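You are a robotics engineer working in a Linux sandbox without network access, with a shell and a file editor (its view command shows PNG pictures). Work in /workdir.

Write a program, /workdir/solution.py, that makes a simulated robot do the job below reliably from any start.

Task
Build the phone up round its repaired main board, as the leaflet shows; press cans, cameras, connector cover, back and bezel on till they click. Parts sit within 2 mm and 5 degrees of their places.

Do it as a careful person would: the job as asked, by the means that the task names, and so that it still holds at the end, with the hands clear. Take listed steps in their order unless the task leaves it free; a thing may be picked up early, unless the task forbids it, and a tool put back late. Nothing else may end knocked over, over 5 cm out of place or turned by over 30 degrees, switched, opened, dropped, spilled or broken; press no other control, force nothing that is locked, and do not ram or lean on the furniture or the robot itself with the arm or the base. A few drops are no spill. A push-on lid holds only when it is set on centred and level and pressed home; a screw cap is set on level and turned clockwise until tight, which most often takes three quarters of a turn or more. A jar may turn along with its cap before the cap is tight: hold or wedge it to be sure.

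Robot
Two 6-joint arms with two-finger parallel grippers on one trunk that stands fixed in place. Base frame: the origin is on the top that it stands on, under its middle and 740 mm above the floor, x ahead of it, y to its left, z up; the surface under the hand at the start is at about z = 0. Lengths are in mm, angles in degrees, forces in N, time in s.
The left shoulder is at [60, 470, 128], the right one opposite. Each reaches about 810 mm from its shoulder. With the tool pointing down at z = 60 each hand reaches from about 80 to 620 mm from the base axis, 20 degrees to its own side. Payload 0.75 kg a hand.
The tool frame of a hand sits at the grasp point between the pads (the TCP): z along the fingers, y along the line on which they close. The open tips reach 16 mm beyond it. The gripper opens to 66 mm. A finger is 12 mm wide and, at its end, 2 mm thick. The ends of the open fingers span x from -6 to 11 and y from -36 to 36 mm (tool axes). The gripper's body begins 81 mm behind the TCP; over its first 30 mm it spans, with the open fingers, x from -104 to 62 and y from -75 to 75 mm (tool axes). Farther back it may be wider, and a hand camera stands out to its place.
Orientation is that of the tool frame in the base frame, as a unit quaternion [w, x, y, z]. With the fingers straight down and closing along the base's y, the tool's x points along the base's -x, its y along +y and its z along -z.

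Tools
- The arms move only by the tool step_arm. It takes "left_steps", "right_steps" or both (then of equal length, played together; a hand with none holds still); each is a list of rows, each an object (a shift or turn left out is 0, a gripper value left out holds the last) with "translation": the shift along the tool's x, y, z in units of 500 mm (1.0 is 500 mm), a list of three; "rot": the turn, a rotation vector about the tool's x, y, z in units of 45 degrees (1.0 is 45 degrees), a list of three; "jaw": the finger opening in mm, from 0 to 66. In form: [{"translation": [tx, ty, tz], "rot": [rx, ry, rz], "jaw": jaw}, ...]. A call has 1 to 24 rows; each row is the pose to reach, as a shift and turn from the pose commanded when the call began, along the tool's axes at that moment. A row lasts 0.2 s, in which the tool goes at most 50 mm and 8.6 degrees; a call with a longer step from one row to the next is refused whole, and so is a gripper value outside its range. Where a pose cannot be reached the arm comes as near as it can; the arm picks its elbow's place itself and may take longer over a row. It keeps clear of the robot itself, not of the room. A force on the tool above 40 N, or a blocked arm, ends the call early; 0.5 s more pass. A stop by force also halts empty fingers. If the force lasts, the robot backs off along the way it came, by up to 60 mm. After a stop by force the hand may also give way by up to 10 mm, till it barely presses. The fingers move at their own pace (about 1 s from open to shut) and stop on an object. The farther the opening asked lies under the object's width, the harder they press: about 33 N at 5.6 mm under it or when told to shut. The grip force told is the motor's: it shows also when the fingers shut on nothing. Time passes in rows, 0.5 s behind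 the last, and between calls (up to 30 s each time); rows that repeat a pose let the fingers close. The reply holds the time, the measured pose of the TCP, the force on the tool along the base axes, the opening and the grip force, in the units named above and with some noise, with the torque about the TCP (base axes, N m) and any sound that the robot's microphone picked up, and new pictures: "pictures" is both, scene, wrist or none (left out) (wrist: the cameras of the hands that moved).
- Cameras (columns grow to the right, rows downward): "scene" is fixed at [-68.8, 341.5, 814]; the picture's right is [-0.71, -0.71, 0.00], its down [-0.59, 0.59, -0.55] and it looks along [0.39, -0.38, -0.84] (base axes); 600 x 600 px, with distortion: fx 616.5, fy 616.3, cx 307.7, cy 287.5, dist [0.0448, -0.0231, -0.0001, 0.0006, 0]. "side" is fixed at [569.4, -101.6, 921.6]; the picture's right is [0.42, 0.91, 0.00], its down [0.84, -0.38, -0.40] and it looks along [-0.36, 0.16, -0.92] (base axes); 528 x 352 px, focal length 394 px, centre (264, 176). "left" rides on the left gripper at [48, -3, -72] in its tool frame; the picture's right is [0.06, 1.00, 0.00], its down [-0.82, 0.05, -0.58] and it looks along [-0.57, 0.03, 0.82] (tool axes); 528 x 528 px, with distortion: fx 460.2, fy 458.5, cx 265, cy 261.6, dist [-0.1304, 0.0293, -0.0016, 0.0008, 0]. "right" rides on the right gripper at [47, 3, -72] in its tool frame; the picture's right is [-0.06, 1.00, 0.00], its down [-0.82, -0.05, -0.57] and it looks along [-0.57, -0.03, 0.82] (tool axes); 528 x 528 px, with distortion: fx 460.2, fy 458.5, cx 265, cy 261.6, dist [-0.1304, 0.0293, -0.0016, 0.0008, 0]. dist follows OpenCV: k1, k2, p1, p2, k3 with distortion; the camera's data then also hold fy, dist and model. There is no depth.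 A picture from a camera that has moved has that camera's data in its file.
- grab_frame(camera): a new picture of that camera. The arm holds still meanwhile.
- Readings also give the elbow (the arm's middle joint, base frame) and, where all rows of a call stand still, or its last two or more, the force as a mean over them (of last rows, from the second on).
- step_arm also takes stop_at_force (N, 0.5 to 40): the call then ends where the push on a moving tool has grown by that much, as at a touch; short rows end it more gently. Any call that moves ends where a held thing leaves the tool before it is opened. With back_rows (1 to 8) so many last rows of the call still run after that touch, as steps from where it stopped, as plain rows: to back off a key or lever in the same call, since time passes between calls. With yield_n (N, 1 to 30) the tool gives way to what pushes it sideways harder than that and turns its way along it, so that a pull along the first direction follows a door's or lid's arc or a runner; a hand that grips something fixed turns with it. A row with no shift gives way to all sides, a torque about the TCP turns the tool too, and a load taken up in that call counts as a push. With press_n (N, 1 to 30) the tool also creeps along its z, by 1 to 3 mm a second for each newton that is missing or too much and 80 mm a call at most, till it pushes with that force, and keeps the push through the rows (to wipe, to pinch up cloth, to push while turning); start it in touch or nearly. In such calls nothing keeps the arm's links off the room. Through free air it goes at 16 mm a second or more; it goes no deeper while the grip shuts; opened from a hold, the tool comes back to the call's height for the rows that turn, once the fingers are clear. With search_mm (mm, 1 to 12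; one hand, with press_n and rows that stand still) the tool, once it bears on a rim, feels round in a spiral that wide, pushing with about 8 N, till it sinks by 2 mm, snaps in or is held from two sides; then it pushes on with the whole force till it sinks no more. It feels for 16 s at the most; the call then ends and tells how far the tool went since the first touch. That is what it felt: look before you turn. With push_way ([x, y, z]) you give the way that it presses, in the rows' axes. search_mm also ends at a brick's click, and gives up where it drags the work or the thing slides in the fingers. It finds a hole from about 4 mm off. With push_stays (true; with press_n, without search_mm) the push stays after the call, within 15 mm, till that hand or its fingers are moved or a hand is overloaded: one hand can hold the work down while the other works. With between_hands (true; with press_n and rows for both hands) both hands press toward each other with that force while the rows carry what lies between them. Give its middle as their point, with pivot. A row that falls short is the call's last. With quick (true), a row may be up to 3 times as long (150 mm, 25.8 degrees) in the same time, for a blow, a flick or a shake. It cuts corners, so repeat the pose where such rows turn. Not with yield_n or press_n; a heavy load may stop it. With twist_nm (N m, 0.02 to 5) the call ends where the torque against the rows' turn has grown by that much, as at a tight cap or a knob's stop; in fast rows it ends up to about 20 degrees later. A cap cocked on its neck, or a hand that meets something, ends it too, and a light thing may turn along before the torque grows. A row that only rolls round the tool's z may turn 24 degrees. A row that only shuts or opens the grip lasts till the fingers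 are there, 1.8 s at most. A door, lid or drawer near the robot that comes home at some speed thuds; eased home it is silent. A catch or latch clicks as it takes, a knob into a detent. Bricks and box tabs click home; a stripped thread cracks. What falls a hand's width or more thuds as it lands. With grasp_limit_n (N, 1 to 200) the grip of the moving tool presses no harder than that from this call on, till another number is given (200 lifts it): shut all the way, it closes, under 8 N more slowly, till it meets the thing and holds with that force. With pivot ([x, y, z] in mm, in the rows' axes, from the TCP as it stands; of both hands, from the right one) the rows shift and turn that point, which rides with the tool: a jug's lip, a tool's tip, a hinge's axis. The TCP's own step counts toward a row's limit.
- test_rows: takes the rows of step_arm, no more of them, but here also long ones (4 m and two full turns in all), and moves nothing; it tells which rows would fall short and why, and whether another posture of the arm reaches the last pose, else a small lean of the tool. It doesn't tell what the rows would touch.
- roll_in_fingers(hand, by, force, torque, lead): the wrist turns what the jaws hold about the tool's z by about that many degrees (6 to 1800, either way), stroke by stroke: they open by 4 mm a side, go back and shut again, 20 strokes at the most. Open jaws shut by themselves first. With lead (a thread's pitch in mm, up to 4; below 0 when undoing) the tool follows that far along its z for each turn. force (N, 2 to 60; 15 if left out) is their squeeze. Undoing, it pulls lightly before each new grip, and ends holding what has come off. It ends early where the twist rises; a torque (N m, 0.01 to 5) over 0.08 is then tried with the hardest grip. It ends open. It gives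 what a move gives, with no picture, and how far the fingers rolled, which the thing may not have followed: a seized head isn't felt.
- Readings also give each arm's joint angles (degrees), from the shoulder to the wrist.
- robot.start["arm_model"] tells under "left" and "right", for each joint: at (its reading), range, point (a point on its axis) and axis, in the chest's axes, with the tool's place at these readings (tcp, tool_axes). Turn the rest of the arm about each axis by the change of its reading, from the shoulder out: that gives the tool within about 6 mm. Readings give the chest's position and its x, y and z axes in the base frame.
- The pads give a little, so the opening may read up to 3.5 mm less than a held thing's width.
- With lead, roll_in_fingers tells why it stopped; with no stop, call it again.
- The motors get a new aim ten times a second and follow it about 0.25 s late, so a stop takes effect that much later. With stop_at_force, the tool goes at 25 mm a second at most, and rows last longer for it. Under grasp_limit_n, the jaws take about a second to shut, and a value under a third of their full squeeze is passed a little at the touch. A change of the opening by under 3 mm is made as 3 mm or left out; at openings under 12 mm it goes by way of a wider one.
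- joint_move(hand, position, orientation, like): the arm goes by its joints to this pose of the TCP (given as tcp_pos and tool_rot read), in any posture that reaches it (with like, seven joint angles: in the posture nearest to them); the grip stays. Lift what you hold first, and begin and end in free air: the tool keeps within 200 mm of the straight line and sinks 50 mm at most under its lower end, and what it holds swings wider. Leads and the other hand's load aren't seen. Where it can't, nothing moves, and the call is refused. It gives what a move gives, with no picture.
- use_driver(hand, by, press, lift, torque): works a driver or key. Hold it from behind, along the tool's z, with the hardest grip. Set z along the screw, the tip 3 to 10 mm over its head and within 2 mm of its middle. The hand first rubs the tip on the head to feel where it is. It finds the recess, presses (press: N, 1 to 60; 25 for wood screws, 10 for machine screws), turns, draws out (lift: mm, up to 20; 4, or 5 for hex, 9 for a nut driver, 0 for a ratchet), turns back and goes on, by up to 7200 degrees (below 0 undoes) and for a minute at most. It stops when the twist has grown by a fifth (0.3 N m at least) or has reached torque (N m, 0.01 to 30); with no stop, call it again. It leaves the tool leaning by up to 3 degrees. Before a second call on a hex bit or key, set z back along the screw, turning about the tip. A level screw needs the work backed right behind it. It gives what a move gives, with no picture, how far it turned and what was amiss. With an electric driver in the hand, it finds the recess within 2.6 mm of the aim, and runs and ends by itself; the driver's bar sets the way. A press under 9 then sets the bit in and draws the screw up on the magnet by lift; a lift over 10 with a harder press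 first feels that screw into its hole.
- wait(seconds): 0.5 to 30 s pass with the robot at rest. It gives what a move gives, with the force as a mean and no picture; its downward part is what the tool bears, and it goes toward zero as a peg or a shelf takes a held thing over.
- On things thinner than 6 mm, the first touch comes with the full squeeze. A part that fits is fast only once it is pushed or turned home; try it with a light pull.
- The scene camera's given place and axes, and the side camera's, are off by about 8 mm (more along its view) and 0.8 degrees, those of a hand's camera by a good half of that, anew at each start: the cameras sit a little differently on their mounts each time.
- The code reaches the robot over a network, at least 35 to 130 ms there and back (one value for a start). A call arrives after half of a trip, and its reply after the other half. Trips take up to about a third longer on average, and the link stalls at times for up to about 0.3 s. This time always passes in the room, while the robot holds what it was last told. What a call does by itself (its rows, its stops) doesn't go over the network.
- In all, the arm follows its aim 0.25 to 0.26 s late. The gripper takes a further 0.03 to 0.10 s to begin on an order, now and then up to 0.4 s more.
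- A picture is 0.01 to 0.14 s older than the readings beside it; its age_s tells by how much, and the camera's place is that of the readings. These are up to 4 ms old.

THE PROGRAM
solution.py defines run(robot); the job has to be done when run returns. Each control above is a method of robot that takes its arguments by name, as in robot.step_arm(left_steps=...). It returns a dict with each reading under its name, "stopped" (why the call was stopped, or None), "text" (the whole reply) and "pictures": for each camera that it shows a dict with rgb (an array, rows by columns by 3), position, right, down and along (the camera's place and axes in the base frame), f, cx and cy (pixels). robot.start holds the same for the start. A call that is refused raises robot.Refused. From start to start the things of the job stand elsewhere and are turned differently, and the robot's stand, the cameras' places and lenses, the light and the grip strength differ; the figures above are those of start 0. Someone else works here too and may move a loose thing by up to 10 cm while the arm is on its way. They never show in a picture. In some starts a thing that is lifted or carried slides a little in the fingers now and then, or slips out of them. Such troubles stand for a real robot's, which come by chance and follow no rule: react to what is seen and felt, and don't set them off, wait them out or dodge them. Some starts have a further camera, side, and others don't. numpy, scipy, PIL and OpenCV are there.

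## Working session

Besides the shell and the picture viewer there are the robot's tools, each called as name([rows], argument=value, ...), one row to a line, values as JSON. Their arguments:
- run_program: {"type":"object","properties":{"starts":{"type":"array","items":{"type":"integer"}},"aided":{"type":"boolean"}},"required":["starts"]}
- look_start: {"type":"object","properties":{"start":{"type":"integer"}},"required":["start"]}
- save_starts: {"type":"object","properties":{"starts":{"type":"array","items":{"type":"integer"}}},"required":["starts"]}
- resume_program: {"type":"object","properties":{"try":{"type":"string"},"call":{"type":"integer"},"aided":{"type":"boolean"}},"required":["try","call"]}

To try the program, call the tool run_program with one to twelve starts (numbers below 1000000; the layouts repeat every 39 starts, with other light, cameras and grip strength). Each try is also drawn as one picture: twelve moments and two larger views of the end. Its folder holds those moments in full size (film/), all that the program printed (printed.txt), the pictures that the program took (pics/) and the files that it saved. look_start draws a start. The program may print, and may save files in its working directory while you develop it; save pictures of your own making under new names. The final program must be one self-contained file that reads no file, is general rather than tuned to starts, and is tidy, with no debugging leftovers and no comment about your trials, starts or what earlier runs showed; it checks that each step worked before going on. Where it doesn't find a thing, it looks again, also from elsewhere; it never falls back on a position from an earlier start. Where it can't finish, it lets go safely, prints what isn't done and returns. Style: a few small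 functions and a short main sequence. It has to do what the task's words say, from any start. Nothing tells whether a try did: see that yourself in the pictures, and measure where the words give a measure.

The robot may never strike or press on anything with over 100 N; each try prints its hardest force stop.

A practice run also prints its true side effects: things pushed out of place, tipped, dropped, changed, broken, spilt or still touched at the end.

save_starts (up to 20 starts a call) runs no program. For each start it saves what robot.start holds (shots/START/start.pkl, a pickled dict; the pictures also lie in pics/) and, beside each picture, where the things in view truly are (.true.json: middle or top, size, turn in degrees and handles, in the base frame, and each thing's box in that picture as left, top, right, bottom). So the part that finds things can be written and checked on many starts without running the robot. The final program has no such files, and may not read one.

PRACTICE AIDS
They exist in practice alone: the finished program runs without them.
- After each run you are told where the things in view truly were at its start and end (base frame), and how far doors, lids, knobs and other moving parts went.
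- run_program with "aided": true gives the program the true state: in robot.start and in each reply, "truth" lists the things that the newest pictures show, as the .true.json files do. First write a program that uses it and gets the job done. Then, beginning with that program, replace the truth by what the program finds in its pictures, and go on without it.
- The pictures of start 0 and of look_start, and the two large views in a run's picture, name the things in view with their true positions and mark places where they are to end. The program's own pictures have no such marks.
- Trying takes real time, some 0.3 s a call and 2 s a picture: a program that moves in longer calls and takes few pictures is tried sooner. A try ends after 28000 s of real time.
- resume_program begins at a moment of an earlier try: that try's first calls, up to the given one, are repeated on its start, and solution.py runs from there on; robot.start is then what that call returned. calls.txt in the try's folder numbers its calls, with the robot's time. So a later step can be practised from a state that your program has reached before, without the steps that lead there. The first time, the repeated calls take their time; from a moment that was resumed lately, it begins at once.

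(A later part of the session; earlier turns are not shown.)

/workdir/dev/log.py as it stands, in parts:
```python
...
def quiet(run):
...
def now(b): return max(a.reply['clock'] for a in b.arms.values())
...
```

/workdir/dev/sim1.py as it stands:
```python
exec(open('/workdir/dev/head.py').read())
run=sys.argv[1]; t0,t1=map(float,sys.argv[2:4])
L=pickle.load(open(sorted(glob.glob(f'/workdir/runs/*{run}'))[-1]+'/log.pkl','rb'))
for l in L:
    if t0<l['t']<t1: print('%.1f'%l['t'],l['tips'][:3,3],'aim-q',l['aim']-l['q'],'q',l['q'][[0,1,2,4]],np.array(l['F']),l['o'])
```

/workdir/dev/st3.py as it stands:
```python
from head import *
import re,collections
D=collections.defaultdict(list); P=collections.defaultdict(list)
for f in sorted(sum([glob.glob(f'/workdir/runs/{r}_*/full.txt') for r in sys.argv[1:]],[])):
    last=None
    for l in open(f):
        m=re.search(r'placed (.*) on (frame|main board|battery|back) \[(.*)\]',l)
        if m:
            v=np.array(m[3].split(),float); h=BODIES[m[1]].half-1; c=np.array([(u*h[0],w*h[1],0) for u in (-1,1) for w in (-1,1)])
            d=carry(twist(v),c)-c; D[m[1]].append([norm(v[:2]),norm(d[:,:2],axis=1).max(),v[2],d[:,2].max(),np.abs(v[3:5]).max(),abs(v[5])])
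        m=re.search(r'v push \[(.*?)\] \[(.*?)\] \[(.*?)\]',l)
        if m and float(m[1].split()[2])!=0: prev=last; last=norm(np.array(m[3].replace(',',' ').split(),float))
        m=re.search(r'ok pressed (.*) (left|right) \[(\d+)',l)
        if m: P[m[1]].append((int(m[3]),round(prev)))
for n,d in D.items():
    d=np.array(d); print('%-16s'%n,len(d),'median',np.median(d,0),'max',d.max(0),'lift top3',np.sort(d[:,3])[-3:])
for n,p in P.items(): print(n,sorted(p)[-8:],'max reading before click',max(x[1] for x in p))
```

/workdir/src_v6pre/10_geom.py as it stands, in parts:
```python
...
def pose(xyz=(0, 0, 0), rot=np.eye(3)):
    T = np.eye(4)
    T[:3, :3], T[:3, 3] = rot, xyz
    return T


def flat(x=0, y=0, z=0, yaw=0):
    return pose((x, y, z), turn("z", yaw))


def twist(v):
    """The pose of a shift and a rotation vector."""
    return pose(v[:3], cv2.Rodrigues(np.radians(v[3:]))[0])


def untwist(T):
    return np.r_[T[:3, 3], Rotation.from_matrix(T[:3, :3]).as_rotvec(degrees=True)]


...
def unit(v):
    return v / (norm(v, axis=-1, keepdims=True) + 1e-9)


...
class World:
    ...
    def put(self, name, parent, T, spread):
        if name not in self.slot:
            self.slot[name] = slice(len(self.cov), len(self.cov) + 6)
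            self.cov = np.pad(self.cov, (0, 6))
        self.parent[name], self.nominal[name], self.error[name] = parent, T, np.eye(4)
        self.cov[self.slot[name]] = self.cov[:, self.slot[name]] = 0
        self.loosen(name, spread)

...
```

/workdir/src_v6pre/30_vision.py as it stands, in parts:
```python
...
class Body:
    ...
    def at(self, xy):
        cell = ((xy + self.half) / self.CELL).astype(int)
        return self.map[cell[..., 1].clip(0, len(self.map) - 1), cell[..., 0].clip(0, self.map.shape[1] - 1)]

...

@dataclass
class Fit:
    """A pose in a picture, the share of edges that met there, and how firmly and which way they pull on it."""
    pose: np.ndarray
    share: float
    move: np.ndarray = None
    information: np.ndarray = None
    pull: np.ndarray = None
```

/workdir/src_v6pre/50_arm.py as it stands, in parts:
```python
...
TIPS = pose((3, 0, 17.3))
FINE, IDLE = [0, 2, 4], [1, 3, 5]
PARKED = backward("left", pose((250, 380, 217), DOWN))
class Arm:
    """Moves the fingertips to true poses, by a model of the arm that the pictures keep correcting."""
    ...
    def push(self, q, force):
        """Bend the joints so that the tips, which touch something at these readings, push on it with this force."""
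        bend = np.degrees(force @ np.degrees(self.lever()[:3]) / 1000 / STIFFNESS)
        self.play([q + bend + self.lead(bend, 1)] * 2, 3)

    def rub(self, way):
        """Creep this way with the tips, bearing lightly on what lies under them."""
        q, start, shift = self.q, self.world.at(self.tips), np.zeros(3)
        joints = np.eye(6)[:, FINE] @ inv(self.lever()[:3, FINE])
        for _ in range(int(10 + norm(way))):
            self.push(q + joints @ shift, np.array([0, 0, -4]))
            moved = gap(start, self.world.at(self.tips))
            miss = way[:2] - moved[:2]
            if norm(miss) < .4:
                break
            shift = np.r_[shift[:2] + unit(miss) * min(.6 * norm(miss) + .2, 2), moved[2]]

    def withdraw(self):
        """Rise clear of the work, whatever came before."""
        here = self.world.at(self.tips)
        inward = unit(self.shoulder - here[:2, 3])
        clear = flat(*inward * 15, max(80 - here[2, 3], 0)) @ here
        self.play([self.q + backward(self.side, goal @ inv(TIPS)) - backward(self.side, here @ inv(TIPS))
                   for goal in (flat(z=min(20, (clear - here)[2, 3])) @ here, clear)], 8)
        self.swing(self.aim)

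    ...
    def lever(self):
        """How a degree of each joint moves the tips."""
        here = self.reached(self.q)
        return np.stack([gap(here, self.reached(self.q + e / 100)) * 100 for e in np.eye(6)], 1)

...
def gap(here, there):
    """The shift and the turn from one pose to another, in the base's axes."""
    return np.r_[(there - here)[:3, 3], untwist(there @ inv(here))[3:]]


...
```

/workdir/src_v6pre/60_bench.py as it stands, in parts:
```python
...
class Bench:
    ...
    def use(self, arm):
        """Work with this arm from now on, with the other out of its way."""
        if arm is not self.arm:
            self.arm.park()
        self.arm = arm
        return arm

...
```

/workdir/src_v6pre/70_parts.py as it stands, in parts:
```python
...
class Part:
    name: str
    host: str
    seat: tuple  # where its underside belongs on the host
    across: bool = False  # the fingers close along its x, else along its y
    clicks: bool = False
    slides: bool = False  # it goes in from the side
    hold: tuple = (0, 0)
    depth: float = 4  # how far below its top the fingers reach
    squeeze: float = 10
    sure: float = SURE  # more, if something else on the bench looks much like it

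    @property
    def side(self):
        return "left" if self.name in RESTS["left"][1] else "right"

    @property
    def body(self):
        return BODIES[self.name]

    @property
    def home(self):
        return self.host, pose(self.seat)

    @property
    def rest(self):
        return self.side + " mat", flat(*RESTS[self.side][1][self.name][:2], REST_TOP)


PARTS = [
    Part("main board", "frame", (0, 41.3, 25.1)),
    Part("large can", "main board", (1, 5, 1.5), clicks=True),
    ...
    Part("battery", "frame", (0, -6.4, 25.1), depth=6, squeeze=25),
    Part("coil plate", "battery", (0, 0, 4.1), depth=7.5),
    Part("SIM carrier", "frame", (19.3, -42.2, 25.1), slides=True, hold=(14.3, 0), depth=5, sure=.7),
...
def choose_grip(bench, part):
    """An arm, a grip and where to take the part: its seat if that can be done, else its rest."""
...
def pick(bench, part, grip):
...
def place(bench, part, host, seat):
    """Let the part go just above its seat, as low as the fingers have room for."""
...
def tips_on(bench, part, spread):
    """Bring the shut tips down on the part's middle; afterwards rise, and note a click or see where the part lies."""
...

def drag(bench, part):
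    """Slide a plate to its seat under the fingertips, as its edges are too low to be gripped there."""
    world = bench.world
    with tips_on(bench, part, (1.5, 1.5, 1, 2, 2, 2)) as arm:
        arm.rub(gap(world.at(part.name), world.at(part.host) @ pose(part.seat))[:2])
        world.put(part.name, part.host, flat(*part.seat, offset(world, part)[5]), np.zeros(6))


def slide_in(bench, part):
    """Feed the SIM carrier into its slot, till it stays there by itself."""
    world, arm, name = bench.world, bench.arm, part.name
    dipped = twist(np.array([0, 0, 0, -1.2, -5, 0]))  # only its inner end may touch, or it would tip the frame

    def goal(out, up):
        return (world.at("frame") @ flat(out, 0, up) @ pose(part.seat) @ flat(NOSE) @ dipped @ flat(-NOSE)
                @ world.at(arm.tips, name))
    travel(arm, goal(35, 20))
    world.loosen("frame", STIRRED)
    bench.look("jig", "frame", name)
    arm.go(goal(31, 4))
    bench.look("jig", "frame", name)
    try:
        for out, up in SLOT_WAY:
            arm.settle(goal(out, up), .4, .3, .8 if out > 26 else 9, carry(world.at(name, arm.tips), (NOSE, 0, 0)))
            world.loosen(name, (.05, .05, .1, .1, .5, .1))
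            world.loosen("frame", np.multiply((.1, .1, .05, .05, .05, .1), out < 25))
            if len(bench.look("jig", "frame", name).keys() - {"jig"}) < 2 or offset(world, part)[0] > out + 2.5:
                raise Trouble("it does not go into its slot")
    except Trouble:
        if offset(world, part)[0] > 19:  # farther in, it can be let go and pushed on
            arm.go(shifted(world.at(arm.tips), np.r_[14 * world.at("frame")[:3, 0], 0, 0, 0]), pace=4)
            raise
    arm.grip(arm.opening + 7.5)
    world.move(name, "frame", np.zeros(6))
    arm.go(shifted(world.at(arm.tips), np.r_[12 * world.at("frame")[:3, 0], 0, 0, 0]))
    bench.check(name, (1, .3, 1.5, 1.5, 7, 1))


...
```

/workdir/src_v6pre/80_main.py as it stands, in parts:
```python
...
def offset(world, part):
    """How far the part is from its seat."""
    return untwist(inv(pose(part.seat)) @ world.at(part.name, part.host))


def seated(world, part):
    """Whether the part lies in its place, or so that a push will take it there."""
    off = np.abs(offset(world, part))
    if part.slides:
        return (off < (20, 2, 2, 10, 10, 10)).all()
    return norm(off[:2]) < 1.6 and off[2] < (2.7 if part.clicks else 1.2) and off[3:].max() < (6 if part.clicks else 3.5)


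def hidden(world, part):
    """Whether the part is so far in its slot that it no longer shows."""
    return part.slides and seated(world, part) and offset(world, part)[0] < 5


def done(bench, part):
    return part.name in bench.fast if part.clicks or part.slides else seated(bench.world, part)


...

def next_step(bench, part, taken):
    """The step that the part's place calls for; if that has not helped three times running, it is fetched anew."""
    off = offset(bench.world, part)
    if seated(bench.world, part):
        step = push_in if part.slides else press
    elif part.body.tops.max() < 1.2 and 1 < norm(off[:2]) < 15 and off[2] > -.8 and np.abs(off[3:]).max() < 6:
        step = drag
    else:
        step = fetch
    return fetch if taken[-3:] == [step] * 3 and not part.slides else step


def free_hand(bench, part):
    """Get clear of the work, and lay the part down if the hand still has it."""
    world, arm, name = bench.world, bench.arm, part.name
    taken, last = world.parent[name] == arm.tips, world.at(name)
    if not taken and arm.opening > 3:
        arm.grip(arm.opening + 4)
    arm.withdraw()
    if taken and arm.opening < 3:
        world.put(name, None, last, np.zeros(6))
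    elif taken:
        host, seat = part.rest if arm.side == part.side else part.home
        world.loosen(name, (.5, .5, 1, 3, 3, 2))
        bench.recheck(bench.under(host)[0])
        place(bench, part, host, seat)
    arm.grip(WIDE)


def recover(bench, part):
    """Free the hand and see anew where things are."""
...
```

```bash
cd /workdir; python3 dev/sim1.py 044_start7 180 205 | cut -c1-190; echo; python3 dev/sim1.py 044_start25 198 222 | cut -c1-190
```

```text
180.6 [351.12 -45.92  37.29] aim-q [-0.02  0.32 -0.02  0.05 -0.13 -0.3 ] q [56.71 37.19 68.11 74.96] [ -6.  -10.   -2.7] 0.3
181.6 [351.22 -45.83  37.39] aim-q [-0.04  0.35  0.61  0.05 -0.79 -0.3 ] q [56.71 37.21 68.05 75.  ] [-1.  -1.9  1.3] 0.3
182.6 [352.1  -44.78  34.17] aim-q [-0.    0.5   0.13  0.03  0.21  0.04] q [56.68 37.14 68.81 73.63] [5.9 7.8 3. ] 0.3
183.6 [351.57 -45.12  34.27] aim-q [ 0.02  0.06 -0.14  0.08  0.77  0.05] q [56.73 37.14 68.79 73.81] [ 3.3  6.  -1.1] 0.3
184.6 [351.21 -45.67  34.28] aim-q [-0.07 -0.14 -0.02  0.07  0.6  -0.03] q [56.72 37.2  68.67 74.12] [ 3.7  6.8 -2. ] 0.3
185.6 [350.65 -47.01  32.19] aim-q [-0.04  0.09  0.13  0.07 -0.04 -0.01] q [56.69 37.23 69.04 73.98] [ 8.  12.3  0.7] 0.3
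186.6 [351.02 -46.46  32.18] aim-q [ 0.06  0.66 -0.3   0.07  0.08  0.09] q [56.69 37.17 69.16 73.67] [ 1.3 -0.6  1.3] 0.3
187.6 [351.04 -46.22  32.28] aim-q [ 0.08  0.83 -0.43  0.03  0.2   0.11] q [56.69 37.08 69.29 73.47] [-1.8 -3.8  1.5] 0.3
189.0 [350.72 -46.75  31.38] aim-q [-0.02  0.84  0.48  0.06 -0.02 -0.03] q [56.7  37.13 69.39 73.48] [3.8 6.4 5.3] 0.3
190.0 [350.72 -46.85  31.38] aim-q [-0.23  0.86  0.63  0.06 -0.21 -0.03] q [56.7  37.11 69.42 73.47] [1.9 3.6 6.1] 0.3
191.0 [350.91 -46.92  31.39] aim-q [-0.39  0.89  0.57 -0.05 -0.1   0.06] q [56.63 37.08 69.48 73.38] [-2.9 -1.5  4.2] 0.3
192.0 [354.06 -49.2   31.5 ] aim-q [-0.15  0.85  0.67 -0.11 -0.2   0.03] q [56.18 37.12 69.37 73.53] [-0.7 -0.9  2.8] 0.3
193.0 [354.06 -49.3   31.3 ] aim-q [-0.05  0.85  0.6  -0.11 -0.1   0.03] q [56.17 37.12 69.42 73.49] [0.8 0.9 4.2] 0.3
194.0 [354.06 -49.4   31.2 ] aim-q [ 0.05  0.86  0.6  -0.11 -0.12  0.04] q [56.16 37.11 69.46 73.46] [1.8 2.  5.4] 0.3
195.0 [354.06 -49.4   31.2 ] aim-q [ 0.15  0.86  0.62 -0.11 -0.15  0.04] q [56.16 37.11 69.46 73.46] [2.1 2.  5.3] 0.3
196.1 [353.96 -49.4   31.2 ] aim-q [ 0.24  0.87  0.6  -0.11 -0.15  0.03] q [56.17 37.1  69.48 73.45] [2.2 2.8 6.2] 0.3
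197.3 [353.92 -49.29  31.07] aim-q [ 0.27  1.01  0.33  0.01  0.16 -0.07] q [56.23 36.96 69.75 73.12] [5.1 4.8 8.3] 0.3
198.3 [353.92 -49.19  31.17] aim-q [ 0.35  1.    0.4   0.01  0.1  -0.08] q [56.24 36.97 69.71 73.15] [ 0.3 -0.5  4.9] 0.3
199.3 [353.72 -49.09  31.27] aim-q [ 0.41  1.01  0.38  0.01  0.13 -0.1 ] q [56.26 36.96 69.71 73.16] [ 2.2 -0.4  4.6] 0.0
200.3 [353.62 -48.99  31.27] aim-q [ 0.46  1.01  0.37  0.01  0.16 -0.12] q [56.28 36.96 69.7  73.17] [ 1.6 -2.1  4.2] 0.0
201.3 [353.33 -49.02  31.06] aim-q [ 0.46  0.99  0.36  0.12  0.14 -0.22] q [56.34 36.98 69.71 73.2 ] [ 3.  -1.5  5. ] 0.0
203.1 [353.13 -48.93  31.46] aim-q [-0.03  0.03  0.02  0.   -0.05  0.13] q [56.37 36.95 69.69 73.25] [-1.2 -2.  -3.1] 0.3

198.5 [359.08  -3.08  34.72] aim-q [ 0.05  0.3  -0.19 -0.01 -0.06  0.07] q [58.46 47.55 49.24 84.44] [-6.9 -8.8 -3.8] 0.0
199.7 [359.43  -2.2   33.84] aim-q [ 0.22  0.42  0.06 -0.11 -0.13  0.24] q [58.44 47.51 49.49 83.93] [11.  17.6  3.3] 0.0
200.7 [359.56  -2.    33.63] aim-q [ 0.17  0.41  0.06 -0.05 -0.02  0.17] q [58.46 47.48 49.58 83.76] [ 7.3 11.8  2.6] 0.0
201.6 [358.91  -2.55  32.73] aim-q [ 0.16 -0.04  0.11 -0.06  0.12  0.17] q [58.48 47.56 49.61 83.91] [11.8 19.5  1.2] 0.0
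203.2 [358.51  -3.09  32.41] aim-q [-0.04  1.08  0.3   0.11  0.1  -0.01] q [58.53 47.43 49.9  83.79] [3.3 5.4 4.2] 0.0
204.2 [358.5   -3.09  32.31] aim-q [ 0.14  1.08  0.35  0.11 -0.19 -0.06] q [58.53 47.44 49.92 83.78] [14.1 22.2 10.6] 0.0
205.2 [358.57  -2.91  32.37] aim-q [ 0.24  1.19  0.17  0.32 -0.22 -0.13] q [58.61 47.33 50.11 83.55] [5.2 5.5 8. ] 0.0
206.2 [358.51  -2.74  32.44] aim-q [ 0.36  1.21  0.13  0.48 -0.36 -0.12] q [58.69 47.31 50.13 83.5 ] [ 2.4 -1.2  5.6] 0.0
207.2 [354.7    1.67  32.23] aim-q [ 0.19  1.16  0.17 -0.08 -0.16 -0.17] q [59.05 47.36 50.07 83.1 ] [2.7 3.3 4. ] 0.0
208.2 [354.53   1.87  31.92] aim-q [ 0.06  1.24  0.01 -0.04 -0.05 -0.07] q [59.09 47.28 50.28 82.87] [1.1 1.3 3.4] 0.0
209.2 [355.1    2.81  31.82] aim-q [-0.04  1.2   0.13 -0.03  0.06  0.01] q [59.1  47.32 50.22 82.63] [3.2 6.9 5.8] 0.0
210.2 [355.1    2.81  31.62] aim-q [-0.13  1.19  0.13 -0.03  0.23  0.01] q [59.1  47.33 50.24 82.6 ] [ 9.  16.3  8.9] 0.0
211.2 [355.12   2.85  31.63] aim-q [-0.21  1.35 -0.13 -0.08  0.63  0.02] q [59.08 47.17 50.54 82.31] [12.2 23.6 11.2] 0.0
212.2 [354.6    0.72  31.72] aim-q [-0.27  1.34 -0.09  0.01  0.2  -0.03] q [59.05 47.18 50.5  82.9 ] [ -8.8 -13.1   0.6] 0.0
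213.2 [355.22   0.96  31.53] aim-q [-0.25  1.34 -0.16 -0.03  0.15 -0.13] q [58.98 47.18 50.54 82.7 ] [1.9 6.9 6.2] 0.0
214.3 [355.34   0.96  31.53] aim-q [-0.26  1.33 -0.1  -0.03 -0.05  0.04] q [58.98 47.19 50.52 82.71] [-5.3 -6.5  2.4] 0.0
215.2 [355.44   0.96  31.63] aim-q [-0.25  1.32 -0.06 -0.03 -0.23  0.05] q [58.97 47.2  50.48 82.74] [-5.8 -6.   3. ] 0.0
216.4 [355.63   1.07  31.63] aim-q [-0.24  1.26  0.03 -0.03 -0.41 -0.1 ] q [58.96 47.26 50.37 82.79] [-5.8 -8.5  3.1] 0.0
217.4 [355.73   1.17  31.63] aim-q [-0.22  1.22  0.1  -0.04 -0.56 -0.09] q [58.95 47.3  50.3  82.83] [ -9.7 -16.3   0.5] 0.0
219.2 [356.8    1.41  31.83] aim-q [ 0.08  0.07 -0.09  0.01  0.28  0.07] q [58.88 47.23 50.39 82.55] [ 2.6  3.8 -1.3] 0.0
221.4 [355.39   1.23  56.5 ] aim-q [ 0.01  0.46 -0.56 -0.08  0.29  0.17] q [58.98 47.28 45.56 88.25] [ -9.9 -14.7  -5.7] 0.0
```

```bash
cd /workdir/dev; python3 st3.py 038 039 | cut -c1-200; grep -h "placed coil plate on battery" ../runs/038_*/full.txt ../runs/039_*/full.txt | cut -c1-100
```

```text
main board       22 median [ 0.31  0.4  -0.19 -0.07  0.21  0.14] max [0.49 0.71 0.19 0.31 0.31 0.8 ] lift top3 [0.1  0.22 0.31]
large can        22 median [0.22 0.26 0.43 0.53 0.39 0.08] max [0.41 0.5  0.58 0.68 0.65 0.91] lift top3 [0.61 0.66 0.68]
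small can        22 median [0.36 0.5  0.3  0.35 0.23 0.3 ] max [1.14 1.68 0.66 0.67 0.51 4.37] lift top3 [0.5  0.52 0.67]
large camera     22 median [ 0.3   0.47 -0.09 -0.02  0.43  0.45] max [0.64 0.87 0.32 0.39 1.14 2.21] lift top3 [0.17 0.28 0.39]
small camera     22 median [0.37 0.4  0.06 0.08 0.17 0.35] max [1.23 1.31 0.29 0.32 0.43 1.78] lift top3 [0.24 0.3  0.32]
connector cover  22 median [0.33 0.39 0.41 0.42 0.09 0.3 ] max [1.21 1.22 0.48 0.53 0.35 1.3 ] lift top3 [0.51 0.52 0.53]
coin motor       22 median [ 0.28  0.28 -0.15 -0.13  0.18  0.  ] max [ 0.57  0.57 -0.03 -0.01  0.41  0.02] lift top3 [-0.04 -0.03 -0.01]
earpiece         22 median [ 0.42  0.45 -0.13 -0.1   0.38  0.27] max [0.75 0.78 0.01 0.06 0.62 1.61] lift top3 [0.02 0.03 0.06]
charging board   20 median [ 0.33  0.51 -0.3  -0.23  0.23  0.49] max [ 0.64  0.89 -0.09 -0.06  0.49  1.8 ] lift top3 [-0.11 -0.07 -0.06]
loudspeaker      22 median [ 0.27  0.29 -0.29 -0.25  0.2   0.14] max [ 0.58  0.79 -0.08 -0.    0.4   2.04] lift top3 [-0.03 -0.01 -0.  ]
battery          22 median [ 0.24  0.32 -0.32 -0.04  0.45  0.07] max [ 1.05  1.05 -0.02  0.22  0.95  0.76] lift top3 [0.13 0.17 0.22]
coil plate       22 median [ 0.18  0.75 -0.08  0.    0.17  0.79] max [0.51 1.69 0.18 0.84 1.27 2.34] lift top3 [0.27 0.45 0.84]
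back             22 median [0.34 0.42 0.89 1.2  0.23 0.08] max [0.66 1.   1.04 1.46 0.37 0.4 ] lift top3 [1.38 1.39 1.46]
bezel            22 median [0.43 0.47 0.59 0.87 0.96 0.14] max [0.75 1.36 0.72 1.06 1.18 1.94] lift top3 [1.   1.01 1.06]
large can [(16, 15), (16, 16), (16, 16), (16, 19), (16, 19), (16, 21), (16, 24), (20, 16)] max reading before click 28
small can [(20, 15), (20, 17), (20, 19), (20, 22), (20, 23), (20, 28), (24, 26), (28, 23)] max reading before click 28
large camera [(12, 26), (12, 26), (12, 27), (16, 13), (16, 15), (16, 17), (16, 23), (20, 22)] max reading before click 27
small camera [(16, 14), (16, 14), (16, 14), (16, 19), (16, 20), (20, 16), (20, 16), (20, 19)] max reading before click 26
connector cover [(20, 15), (20, 16), (20, 21), (20, 22), (20, 24), (20, 25), (24, 29), (28, 30)] max reading before click 31
back [(24, 19), (24, 19), (24, 20), (24, 21), (24, 22), (24, 23), (24, 26), (24, 28)] max reading before click 28
bezel [(16, 14), (16, 15), (16, 15), (16, 16), (16, 16), (16, 16), (16, 18), (16, 18)] max reading before click 25
  ok placed coil plate on battery [ 0.05  0.04 -0.07  0.11 -0.11  2.2 ]
  ok placed coil plate on battery [-0.1   0.14 -0.09 -0.03 -0.13 -2.34]
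  ok placed coil plate on battery [ 0.01  0.19 -0.04  0.23 -0.38 -1.02]
  ok placed coil plate on battery [ 0.11 -0.08 -0.03  0.08 -0.38 -0.03]
  ok placed coil plate on battery [ 0.11  0.14 -0.14  0.07 -0.04 -0.91]
  ok placed coil plate on battery [ 0.25  0.42  0.01 -0.02 -0.17 -0.38]
  ok placed coil plate on battery [-0.22  0.18 -0.03  0.08  0.1  -0.06]
  ok placed coil plate on battery [-0.25  0.16 -0.03  0.04 -0.04  0.04]
  ok placed coil plate on battery [ 0.07  0.05 -0.24  0.02 -0.28  0.  ]
  ok placed coil plate on battery [ 0.06 -0.05 -0.02 -0.08 -0.15 -1.11]
  ok placed coil plate on battery [ 0.2   0.05 -0.1  -0.   -0.01 -0.67]
  ok placed coil plate on battery [0.06 0.4  0.18 0.16 0.03 0.39]
  ok placed coil plate on battery [-0.07 -0.13 -0.28 -0.06 -0.12 -0.55]
  ok placed coil plate on battery [-0.16 -0.13 -0.14 -0.04 -0.15 -0.25]
  ok placed coil plate on battery [-0.11 -0.03 -0.29 -0.02 -0.12  0.04]
  ok placed coil plate on battery [ 0.28  0.23  0.03  0.06 -0.23  1.06]
  ok placed coil plate on battery [ 0.09 -0.   -0.1   0.01 -0.19  1.17]
  ok placed coil plate on battery [ 0.08 -0.25 -0.28 -0.14 -0.26  0.94]
  ok placed coil plate on battery [ 0.15  0.09  0.18  1.27  0.18 -0.01]
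  ok placed coil plate on battery [ 0.08  0.15 -0.14  0.14 -0.17  1.22]
  ok placed coil plate on battery [ 0.03  0.51 -0.28  0.11 -0.27  1.02]
  ok placed coil plate on battery [ 0.17  0.13  0.12  0.2  -0.51  1.45]
```

```bash
cd /workdir; python3 - <<'E'
import re
def sub(f,a,b):
    s=open(f).read(); assert s.count(a)==1,(f,a,s.count(a)); open(f,'w').write(s.replace(a,b))
f='src/70_parts.py'
sub(f,'''    clicks: bool = False
    slides: bool = False  # it goes in from the side
''','''    clicks: bool = False
    slides: bool = False  # it goes in from the side
    proud: float = 1.3  # how far a corner may stand above the seat
    askew: float = 3.5  # how far it may be turned there
''')
sub(f,'''PARTS = [
''','''@dataclass
class Clip(Part):
    """A part that is pressed on, which also centres it."""
    clicks: bool = True
    proud: float = 3
    askew: float = 6


PARTS = [
''')
s=open(f).read()
s=re.sub(r'Part\((.*), clicks=True(.*)\)',r'Clip(\1\2)',s)
s=s.replace('(0, 0, 4.1), depth=7.5)','(0, 0, 4.1), depth=7.5, proud=.55)').replace('across=True, depth=7.5)','across=True, depth=7.5, askew=1)')
open(f,'w').write(s)
a=s.index('def drag('); b=s.index('def slide_in(')
sub(f,s[a:b],'''def drag(bench, part):
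    """Slide a plate that is too low to be gripped: down into its pocket, or, if it has none, out till its end overhangs."""
    world, name = bench.world, part.name
    seat = flat(y=-30 * part.clicks) @ pose(part.seat)
    with tips_on(bench, part, (1.5, 1.5, 1, 2, 2, 2)) as arm:
        way = gap(world.at(name), world.at(part.host) @ seat)[:2] + 50 * world.at(name)[:2, 2]
        arm.rub(way + 2 * unit(way))
        world.put(name, part.host, seat @ flat(yaw=offset(world, part)[5]), np.zeros(6))


''')
f='src/50_arm.py'
s=open(f).read()
a=s.index('    def rub('); b=s.index('    def withdraw(')
sub(f,s[a:b],'''    def rub(self, way):
        """Creep this way with the tips, bearing lightly on what lies under them."""
        q, start = self.q, self.world.at(self.tips)
        joints = np.eye(6)[:, FINE] @ inv(self.lever()[:3, FINE])
        moved, along, length = np.zeros(6), unit(way), norm(way)
        for ahead in np.arange(0, length + 8, 1 + length / 20):
            aside = moved[:2] - along * (moved[:2] @ along)
            self.push(q + joints @ np.r_[ahead * along - aside, moved[2]], np.array([0, 0, -RUB[0]]))
            moved = gap(start, self.world.at(self.tips))
            if moved[:2] @ along > length:
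                break

''')
sub(f,'FINE, IDLE =','RUB = [4]\nFINE, IDLE =')
f='src/80_main.py'
s=open(f).read()
a=s.index('def seated('); b=s.index('def hidden(')
sub(f,s[a:b],'''def seated(world, part):
    """Whether the part lies in its place, or so that a push will take it there."""
    off = offset(world, part)
    if part.slides:
        return (np.abs(off) < (20, 2, 2, 10, 10, 10)).all()
    proud = off[2] + np.abs(twist(off)[2, :2]) @ (part.body.half - 1)
    return norm(off[:2]) < 1.6 and proud < part.proud and abs(off[5]) < part.askew


def flush(world, part):
    """Whether the part is a thin plate that lies flat on the phone, near its seat."""
    off = offset(world, part)
    return part.body.tops.max() < 1.2 and off[2] > -.8 and (np.abs(off) < (15, 15, 4, 6, 6, 12)).all()


''')
s=open(f).read()
a=s.index('def next_step('); b=s.index('def free_hand(')
sub(f,s[a:b],'''def next_step(bench, part, taken):
    """The first step that suits the part's place, unless it has just failed three times running."""
    if part.slides:
        return push_in if seated(bench.world, part) else fetch
    steps = (press, seated(bench.world, part)), (drag, flush(bench.world, part))
    return next((step for step, suits in steps if suits and taken[-3:] != [step] * 3), fetch)


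''')
E
grep -n "Clip\|Part(" src/70_parts.py; grep -n "class Body" -A32 src/30_vision.py
cat > dev/e34.py <<'E'
PARTS=[p for p in PARTS if p.name in ('battery','coil plate','back')]
KEY={'battery':'battery','coil plate':'coil','SIM carrier':'sim card','back':'phone back','bezel':'bezel'}
def true(b,name):
    r=b.robot.grab_frame(camera='scene')
    return [(t['centre'],t['yaw'],t['tilt']) for t in r.get('truth',[]) if KEY[name] in t['name']]
def _a_drag2(f):
    def g(b,part):
        o=offset(b.world,part); t=now(b); f(b,part); print('drag',RUB,part.name,b.arm.side,o,'->',offset(b.world,part),'t=%.0f-%.0f'%(t,now(b)),true(b,part.name))
    return g
drag=_a_drag2(drag)
_rub=Arm.rub
def _rb(self,way):
    s=self.world.at(self.tips); _rub(self,way); print('rub',way,gap(s,self.world.at(self.tips))[:3])
Arm.rub=_rb
_install=install; RNG=[0]
def install(b,part):
    g=RNG[0]
    if part.name!='battery':
        a=g.uniform(0,6.28); r=g.uniform(.9,2) if g.uniform()<.6 else g.uniform(2,8); d=flat(r*np.cos(a),r*np.sin(a),0,g.uniform(-2,2))
        if part.name=='back': d=flat(r*np.cos(a),r*np.sin(a),0,g.uniform(-5,5))
        arm,grip,_=choose_grip(b,part); b.use(arm); pick(b,part,grip)
        try: place(b,part,part.host,pose(part.seat)@d@flat(z=.6 if part.name!='back' else .2))
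        except Trouble as e: print(e); recover(b,part)
        print('SET',part.name,untwist(d),offset(b.world,part),true(b,part.name))
    _install(b,part); print('DONE',part.name,'t=%.0f'%now(b),offset(b.world,part),true(b,part.name))
_run=run
def run(robot):
    RNG[0]=np.random.default_rng(int(abs(sum(robot.start['left_tcp_pos']))*10)+int(robot.start['pictures']['scene']['rgb'].sum()))
    RUB[0]=int(RNG[0].choice([2,4,7]))
    _run(robot)
run=quiet(run)
E
./mk.sh e34
```

```text
39:class Clip(Part):
47:    Part("main board", "frame", (0, 41.3, 25.1)),
48:    Clip("large can", "main board", (1, 5, 1.5)),
49:    Clip("small can", "main board", (20, -4, 1.5)),
50:    Clip("large camera", "main board", (-19, 8.9, 1.6)),
51:    Clip("small camera", "main board", (-19, -8.1, 1.6)),
52:    Clip("connector cover", "main board", (1, -13.5, 1.5), across=True),
53:    Part("coin motor", "frame", (-17, -42.1, 25.1)),
54:    Part("earpiece", "frame", (0, 66.8, 25.1), across=True, hold=(0, -1)),
55:    Part("charging board", "frame", (12.1, -61, 25.1)),
56:    Part("loudspeaker", "frame", (-17.4, -61, 25.1)),
57:    Part("battery", "frame", (0, -6.4, 25.1), depth=6, squeeze=25),
58:    Part("coil plate", "battery", (0, 0, 4.1), depth=7.5, proud=.55),
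59:    Part("SIM carrier", "frame", (19.3, -42.2, 25.1), slides=True, hold=(14.3, 0), depth=5, sure=.7),
60:    Clip("back", "frame", (0, 0, 31.2), across=True, depth=7.5, askew=1),
61:    Clip("bezel", "back", (-19, 41.8, 1), across=True)]
24:class Body:
25-    """A rigid thing as a height map of rounded rectangles, each painted over the ones before."""
26-    CELL = .1
27-
28-    def __init__(self, bottom, shapes):
29-        self.bottom, self.shapes = bottom, shapes
30-        self.tops = np.array([-np.inf] + [s[5] for s in shapes])
31-        self.colours = np.array([(0, 0, 0)] + [s[6] for s in shapes], float)
32-        self.metal = np.array([False] + [s[6] in METALS for s in shapes])
33-        self.flank = np.array([1] + [np.nan if s[6] == TIN else .8 for s in shapes])  # tin sides mirror the ground
34-        self.half = np.max([np.abs(s[:2]) + np.array(s[2:4]) / 2 for s in shapes], 0) + 1
35-        self.map = np.zeros((2 * self.half / self.CELL).astype(int)[::-1], np.uint8)
36-        for k, shape in enumerate(shapes, 1):
37-            rim = (outline(*shape[:5], self.CELL)[0] + self.half) / self.CELL
38-            cv2.fillConvexPoly(self.map, rim.astype(np.int32), k)
39-        self.levels = np.unique(np.r_[self.tops[1:], np.arange(bottom, self.tops.max(), .3)])[::-1]
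40-        self.points, self.tangents = map(np.vstack, zip(*map(self.edges, range(len(shapes)))))
41-
42-    def at(self, xy):
43-        cell = ((xy + self.half) / self.CELL).astype(int)
44-        return self.map[cell[..., 1].clip(0, len(self.map) - 1), cell[..., 0].clip(0, self.map.shape[1] - 1)]
45-
46-    def edges(self, k):
47-        """Points on the upper and lower edges of one shape, with the edges' directions."""
48-        shape = self.shapes[k]
49-        size = max(shape[2:4])
50-        xy, out = outline(*shape[:5], np.clip(size / 40, min(size / 8, .7), 3))
51-        inner, outer = self.at(xy - .2 * out), self.at(xy + .2 * out)
52-        high = np.maximum(self.tops[inner], self.tops[outer])
53-        low = np.minimum(self.tops[inner], self.tops[outer]).clip(self.bottom)
54-        own = (inner == k + 1) & (outer <= k)
55-        step = own & (high - low > .3)
56-        tangent = np.c_[-out[:, 1], out[:, 0], 0 * high]
built
```

run_program(starts=[2,3,7,21,23,24,25,26,27,28,29,33], aided=true)

```text
start 2: the program ran to its end; ended at 449 s after 286 calls; force stops 0; side effects: none; picture: runs/045_start2/film.png
truly, at the start (base frame, mm): repaired main board middle [119.0, 145.0, 16.0], turned -68.0 degrees; phone earpiece middle [262.0, 113.0, 15.0], turned -68.0 degrees; coin motor middle [149.0, 71.0, 15.0], turned -68.0 degrees; loudspeaker box middle [280.0, 215.0, 16.0], turned -68.0 degrees; small charging board middle [306.0, 150.0, 15.0], turned -68.0 degrees; flat phone battery middle [258.0, -213.0, 15.0], turned -105.0 degrees; charging coil plate middle [335.0, -234.0, 13.0], turned -105.0 degrees; sim card carrier middle [420.0, -245.0, 15.0], turned -105.0 degrees; large shield can middle [176.0, 179.0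, 14.0], turned -68.0 degrees; small shield can middle [193.0, 137.0, 14.0], turned -68.0 degrees; connector cover middle [211.0, 93.0, 14.0], turned -68.0 degrees; large camera middle [227.0, 199.0, 15.0], turned -68.0 degrees; small camera middle [244.0, 158.0, 15.0], turned -68.0 degrees; teal phone back middle [281.0, -318.0, 14.0], turned -105.0 degrees; camera bezel middle [406.0, -315.0, 14.0], turned -105.0 degrees; open phone frame middle [308.0, -50.0, 27.0], turned -90.0 degrees
truly, at the end (base frame, mm): repaired main board middle [119.0, 145.0, 16.0], turned -68.0 degrees; phone earpiece middle [262.0, 113.0, 15.0], turned -68.0 degrees; coin motor middle [149.0, 71.0, 15.0], turned -68.0 degrees; loudspeaker box middle [280.0, 215.0, 16.0], turned -68.0 degrees; small charging board middle [306.0, 150.0, 15.0], turned -68.0 degrees; flat phone battery middle [301.0, -51.0, 27.0], turned -90.0 degrees; charging coil plate middle [301.0, -51.0, 30.0], turned -90.0 degrees; sim card carrier middle [420.0, -245.0, 15.0], turned -105.0 degrees; large shield can middle [176.0, 179.0, 14.0], turned -68.0 degrees; small shield can middle [193.0, 137.0, 14.0], turned -68.0 degrees; connector cover middle [211.0, 93.0, 14.0], turned -68.0 degrees; large camera middle [227.0, 199.0, 15.0], turned -68.0 degrees; small camera middle [244.0, 158.0, 15.0], turned -68.0 degrees; teal phone back middle [308.0, -50.0, 32.0], turned -90.0 degrees; camera bezel middle [406.0, -315.0, 14.0], turned -105.0 degrees; wide parts board middle [322.0, -282.0, 7.0], turned -105.0 degrees
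DONE battery t=104 [-0.11 -0.02 -0.28 -0.1   0.51 -0.08] [([302.0, -50.0, 27.0], -90.0, 0)]
BAD placed coil plate on battery [-0.08 -0.69  0.18  0.16  1.37 -1.4 ]
SET coil plate [-1.88  0.45  0.    0.    0.    1.83] [-1.93 -0.25  0.78  0.14  1.37  0.43] [([301.0, -48.0, 30.0], -90.0, 2)]
rub [ 0.43 -6.06] [-1.02 -9.34 -1.8 ]
drag [4] coil plate right [-1.93 -0.25  0.78  0.14  1.37  0.43] -> [ 0.32 -0.58 -0.02  0.19 -0.36 -2.31] t=158-203 [([301.0, -51.0, 30.0], -90.0, 0)]
DONE coil plate t=203 [ 0.32 -0.58 -0.02  0.19 -0.36 -2.31] [([301.0, -51.0, 30.0], -90.0, 0)]
stopped in row 15 (right hand): the held thing left the tool
confirm back True [ 294. -168.    4.] -> [ 293.9 -168.2    3.8] tilt 6 t=271
SET back [-3.5   1.58  0.    0.    0.   -1.9 ] [113.9  -13.39 -27.3   -0.73  -5.76 -19.11] [([294.0, -164.0, 5.0], -109.0, 6)]
grip back right [ 0.    0.   -0.38] yaw -90 lean 0 frame
back: stopped in row 5 (right hand): the held thing left the tool
confirm back True [ 294. -168.    4.] -> [ 293.9 -167.4    3.8] tilt 6 t=335
grip back right [ 0.   28.88 -0.43] yaw -90 lean 0 frame
DONE back t=444 [ 0.  0.  0.  0. -0. -0.] [([308.0, -50.0, 32.0], -90.0, 0)]
The phone is built up.

start 3: the program ran to its end; ended at 565 s after 390 calls; force stops 0; side effects: none; picture: runs/045_start3/film.png
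truly, at the start (base frame, mm): repaired main board middle [154.0, 217.0, 16.0], turned -116.0 degrees; phone earpiece middle [225.0, 89.0, 15.0], turned -116.0 degrees; coin motor middle [119.0, 145.0, 15.0], turned -116.0 degrees; loudspeaker box middle [313.0, 144.0, 16.0], turned -116.0 degrees; small charging board middle [282.0, 81.0, 15.0], turned -116.0 degrees; flat phone battery middle [246.0, -191.0, 15.0], turned -106.0 degrees; charging coil plate middle [322.0, -214.0, 13.0], turned -106.0 degrees; sim card carrier middle [407.0, -226.0, 15.0], turned -106.0 degrees; large shield can middle [217.0, 197.0, 14.0], turned -116.0 degrees; small shield can middle [197.0, 157.0, 14.0], turned -116.0 degrees; connector cover middle [176.0, 114.0, 14.0], turned -116.0 degrees; large camera middle [266.0, 173.0, 15.0], turned -116.0 degrees; small camera middle [246.0, 132.0, 15.0], turned -116.0 degrees; teal phone back middle [267.0, -296.0, 14.0], turned -106.0 degrees; camera bezel middle [392.0, -296.0, 14.0], turned -106.0 degrees; open phone frame middle [308.0, -50.0, 27.0], turned -90.0 degrees
truly, at the end (base frame, mm): repaired main board middle [154.0, 217.0, 16.0], turned -116.0 degrees; phone earpiece middle [225.0, 89.0, 15.0], turned -116.0 degrees; coin motor middle [119.0, 145.0, 15.0], turned -116.0 degrees; loudspeaker box middle [313.0, 144.0, 16.0], turned -116.0 degrees; small charging board middle [282.0, 81.0, 15.0], turned -116.0 degrees; flat phone battery middle [301.0, -50.0, 27.0], turned -90.0 degrees; charging coil plate middle [301.0, -50.0, 30.0], turned -90.0 degrees; sim card carrier middle [407.0, -226.0, 15.0], turned -106.0 degrees; large shield can middle [217.0, 197.0, 14.0], turned -116.0 degrees; small shield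 can middle [197.0, 157.0, 14.0], turned -116.0 degrees; connector cover middle [176.0, 114.0, 14.0], turned -116.0 degrees; large camera middle [266.0, 173.0, 15.0], turned -116.0 degrees; small camera middle [246.0, 132.0, 15.0], turned -116.0 degrees; teal phone back middle [308.0, -50.0, 32.0], turned -90.0 degrees; camera bezel middle [392.0, -296.0, 14.0], turned -106.0 degrees; wide parts board middle [308.0, -262.0, 7.0], turned -106.0 degrees
DONE battery t=101 [-0.24  0.05 -0.37 -0.08  0.49 -0.11] [([302.0, -50.0, 27.0], -90.0, 0)]
BAD placed coil plate on battery [ 0.   -0.01  0.85  0.86 -1.08  0.64]
SET coil plate [ 2.6  7.   0.   0.   0.  -2. ] [ 2.6   6.99  1.45  0.84 -1.09 -1.35] [([309.0, -53.0, 31.0], -92.0, 2)]
rub [-9.77  4.35] [-10.55   4.36  -1.56]
BAD dragged coil plate right [-0.54  2.12  0.58  1.28 -0.14  0.1 ]
drag [2] coil plate right [ 2.6   6.99  1.45  0.84 -1.09 -1.35] -> [-0.54  2.12  0.58  1.28 -0.14  0.1 ] t=157-201 [([303.0, -49.0, 30.0], -90.0, 2)]
rub [-5.77 -0.62] [-6.04 -0.65 -1.77]
drag [2] coil plate right [-0.54  2.12  0.58  1.28 -0.14  0.1 ] -> [-0.18  0.27 -0.14 -0.18  0.01  0.07] t=201-238 [([301.0, -49.0, 30.0], -90.0, 0)]
DONE coil plate t=238 [-0.18  0.27 -0.14 -0.18  0.01  0.07] [([301.0, -49.0, 30.0], -90.0, 0)]
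BAD placed back on frame [-0.15 -0.28  0.76  0.09  0.08 -0.12]
SET back [-5.21  0.5   0.    0.    0.   -4.28] [-5.38  0.24  0.96  0.09  0.08 -4.4 ] [([308.0, -44.0, 33.0], -94.0, 0)]
rub [-32.27  -5.4 ] [-33.02  -4.94   0.21]
back: the back is not where it should be
confirm back False [279. -53.  31.] -> [280.9 -51.8  33.4] tilt 1 t=361
confirm back True [296. -52.  33.] -> [296.3 -52.2  33.3] tilt 1 t=375
rub [-16.47   0.35] [-16.7   -0.54  -1.04]
BAD dragged back right [ -0.09 -23.49  -0.14  -0.38   0.15  -0.77]
drag [2] back right [ -0.68 -13.84   0.2   -0.     0.    -1.12] -> [ -0.09 -23.49  -0.14  -0.38   0.15  -0.77] t=375-415 [([289.0, -49.0, 33.0], -91.0, 1)]
grip back right [0.   0.   0.46] yaw -90 lean 0 frame
regrip back 35.0 [0.32 0.   0.59]
back: the back is not where it should be
confirm back True [284. -54.  31.] -> [287.3 -44.   32.2] tilt 1 t=474
grip back right [ -0.   -28.88  -3.7 ] yaw -90 lean 0 frame
DONE back t=561 [ 0. -0. -0.  0.  0. -0.] [([308.0, -50.0, 32.0], -90.0, 0)]
The phone is built up.

start 7: the program ran to its end; ended at 414 s after 274 calls; force stops 0; side effects: none; picture: runs/045_start7/film.png
truly, at the start (base frame, mm): repaired main board middle [219.0, 160.0, 16.0], turned -95.0 degrees; phone earpiece middle [331.0, 68.0, 15.0], turned -95.0 degrees; loudspeaker box middle [393.0, 151.0, 16.0], turned -95.0 degrees; small charging board middle [388.0, 81.0, 15.0], turned -95.0 degrees; flat phone battery middle [216.0, -193.0, 15.0], turned -102.0 degrees; charging coil plate middle [295.0, -209.0, 13.0], turned -102.0 degrees; sim card carrier middle [380.0, -215.0, 15.0], turned -102.0 degrees; large shield can middle [284.0, 165.0, 14.0], turned -95.0 degrees; small shield can middle [281.0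, 120.0, 14.0], turned -95.0 degrees; connector cover middle [277.0, 72.0, 14.0], turned -95.0 degrees; large camera middle [339.0, 160.0, 15.0], turned -95.0 degrees; small camera middle [335.0, 115.0, 15.0], turned -95.0 degrees; teal phone back middle [246.0, -296.0, 14.0], turned -102.0 degrees; camera bezel middle [370.0, -287.0, 14.0], turned -102.0 degrees; open phone frame middle [358.0, -50.0, 27.0], turned -90.0 degrees; small parts board middle [300.0, 118.0, 7.0], turned -95.0 degrees
truly, at the end (base frame, mm): repaired main board middle [219.0, 160.0, 16.0], turned -95.0 degrees; phone earpiece middle [331.0, 68.0, 15.0], turned -95.0 degrees; coin motor middle [212.0, 80.0, 15.0], turned -95.0 degrees; loudspeaker box middle [393.0, 151.0, 16.0], turned -95.0 degrees; small charging board middle [388.0, 81.0, 15.0], turned -95.0 degrees; flat phone battery middle [351.0, -50.0, 27.0], turned -90.0 degrees; charging coil plate middle [352.0, -50.0, 30.0], turned -90.0 degrees; sim card carrier middle [380.0, -215.0, 15.0], turned -102.0 degrees; large shield can middle [284.0, 165.0, 14.0], turned -95.0 degrees; small shield can middle [281.0, 120.0, 14.0], turned -95.0 degrees; connector cover middle [277.0, 72.0, 14.0], turned -95.0 degrees; large camera middle [339.0, 160.0, 15.0], turned -95.0 degrees; small camera middle [335.0, 115.0, 15.0], turned -95.0 degrees; teal phone back middle [358.0, -50.0, 32.0], turned -90.0 degrees; camera bezel middle [370.0, -287.0, 14.0], turned -102.0 degrees; wide parts board middle [284.0, -258.0, 7.0], turned -102.0 degrees
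DONE battery t=107 [-0.35 -0.17 -0.62 -0.05  0.55  0.13] [([351.0, -50.0, 27.0], -90.0, 0)]
BAD placed coil plate on battery [ 0.09 -0.03  0.18  0.11 -1.87  0.1 ]
SET coil plate [1.97 0.69 0.   0.   0.   1.45] [ 2.07  0.67  0.78  0.13 -1.87  1.55] [([352.0, -52.0, 31.0], -88.0, 2)]
rub [-1.4   5.35] [-0.62  5.34 -1.58]
drag [4] coil plate right [ 2.07  0.67  0.78  0.13 -1.87  1.55] -> [-0.42  0.69  0.01 -0.12 -0.19 -0.03] t=166-207 [([352.0, -49.0, 30.0], -90.0, 0)]
DONE coil plate t=207 [-0.42  0.69  0.01 -0.12 -0.19 -0.03] [([352.0, -49.0, 30.0], -90.0, 0)]
BAD placed back on frame [ 0.02 -0.23  0.73 -0.43 -1.23 -0.13]
SET back [ 4.78 -0.95  0.    0.    0.    0.8 ] [ 4.81 -1.17  0.93 -0.42 -1.23  0.67] [([357.0, -54.0, 33.0], -89.0, 2)]
rub [-30.5    6.43] [-32.49   5.23  -0.75]
BAD dragged back right [  2.15 -24.38   0.63   0.35   0.35   0.66]
drag [4] back right [ 4.81 -1.17  0.93 -0.42 -1.23  0.67] -> [  2.15 -24.38   0.63   0.35   0.35   0.66] t=258-311 [([334.0, -52.0, 33.0], -89.0, 0)]
grip back right [ 0.    0.   -0.59] yaw -90 lean 0 frame
DONE back t=410 [-0.  0.  0. -0.  0.  0.] [([358.0, -50.0, 32.0], -90.0, 0)]
The phone is built up.

start 21: the program ran to its end; ended at 338 s after 217 calls; force stops 0; side effects: none; picture: runs/045_start21/film.png
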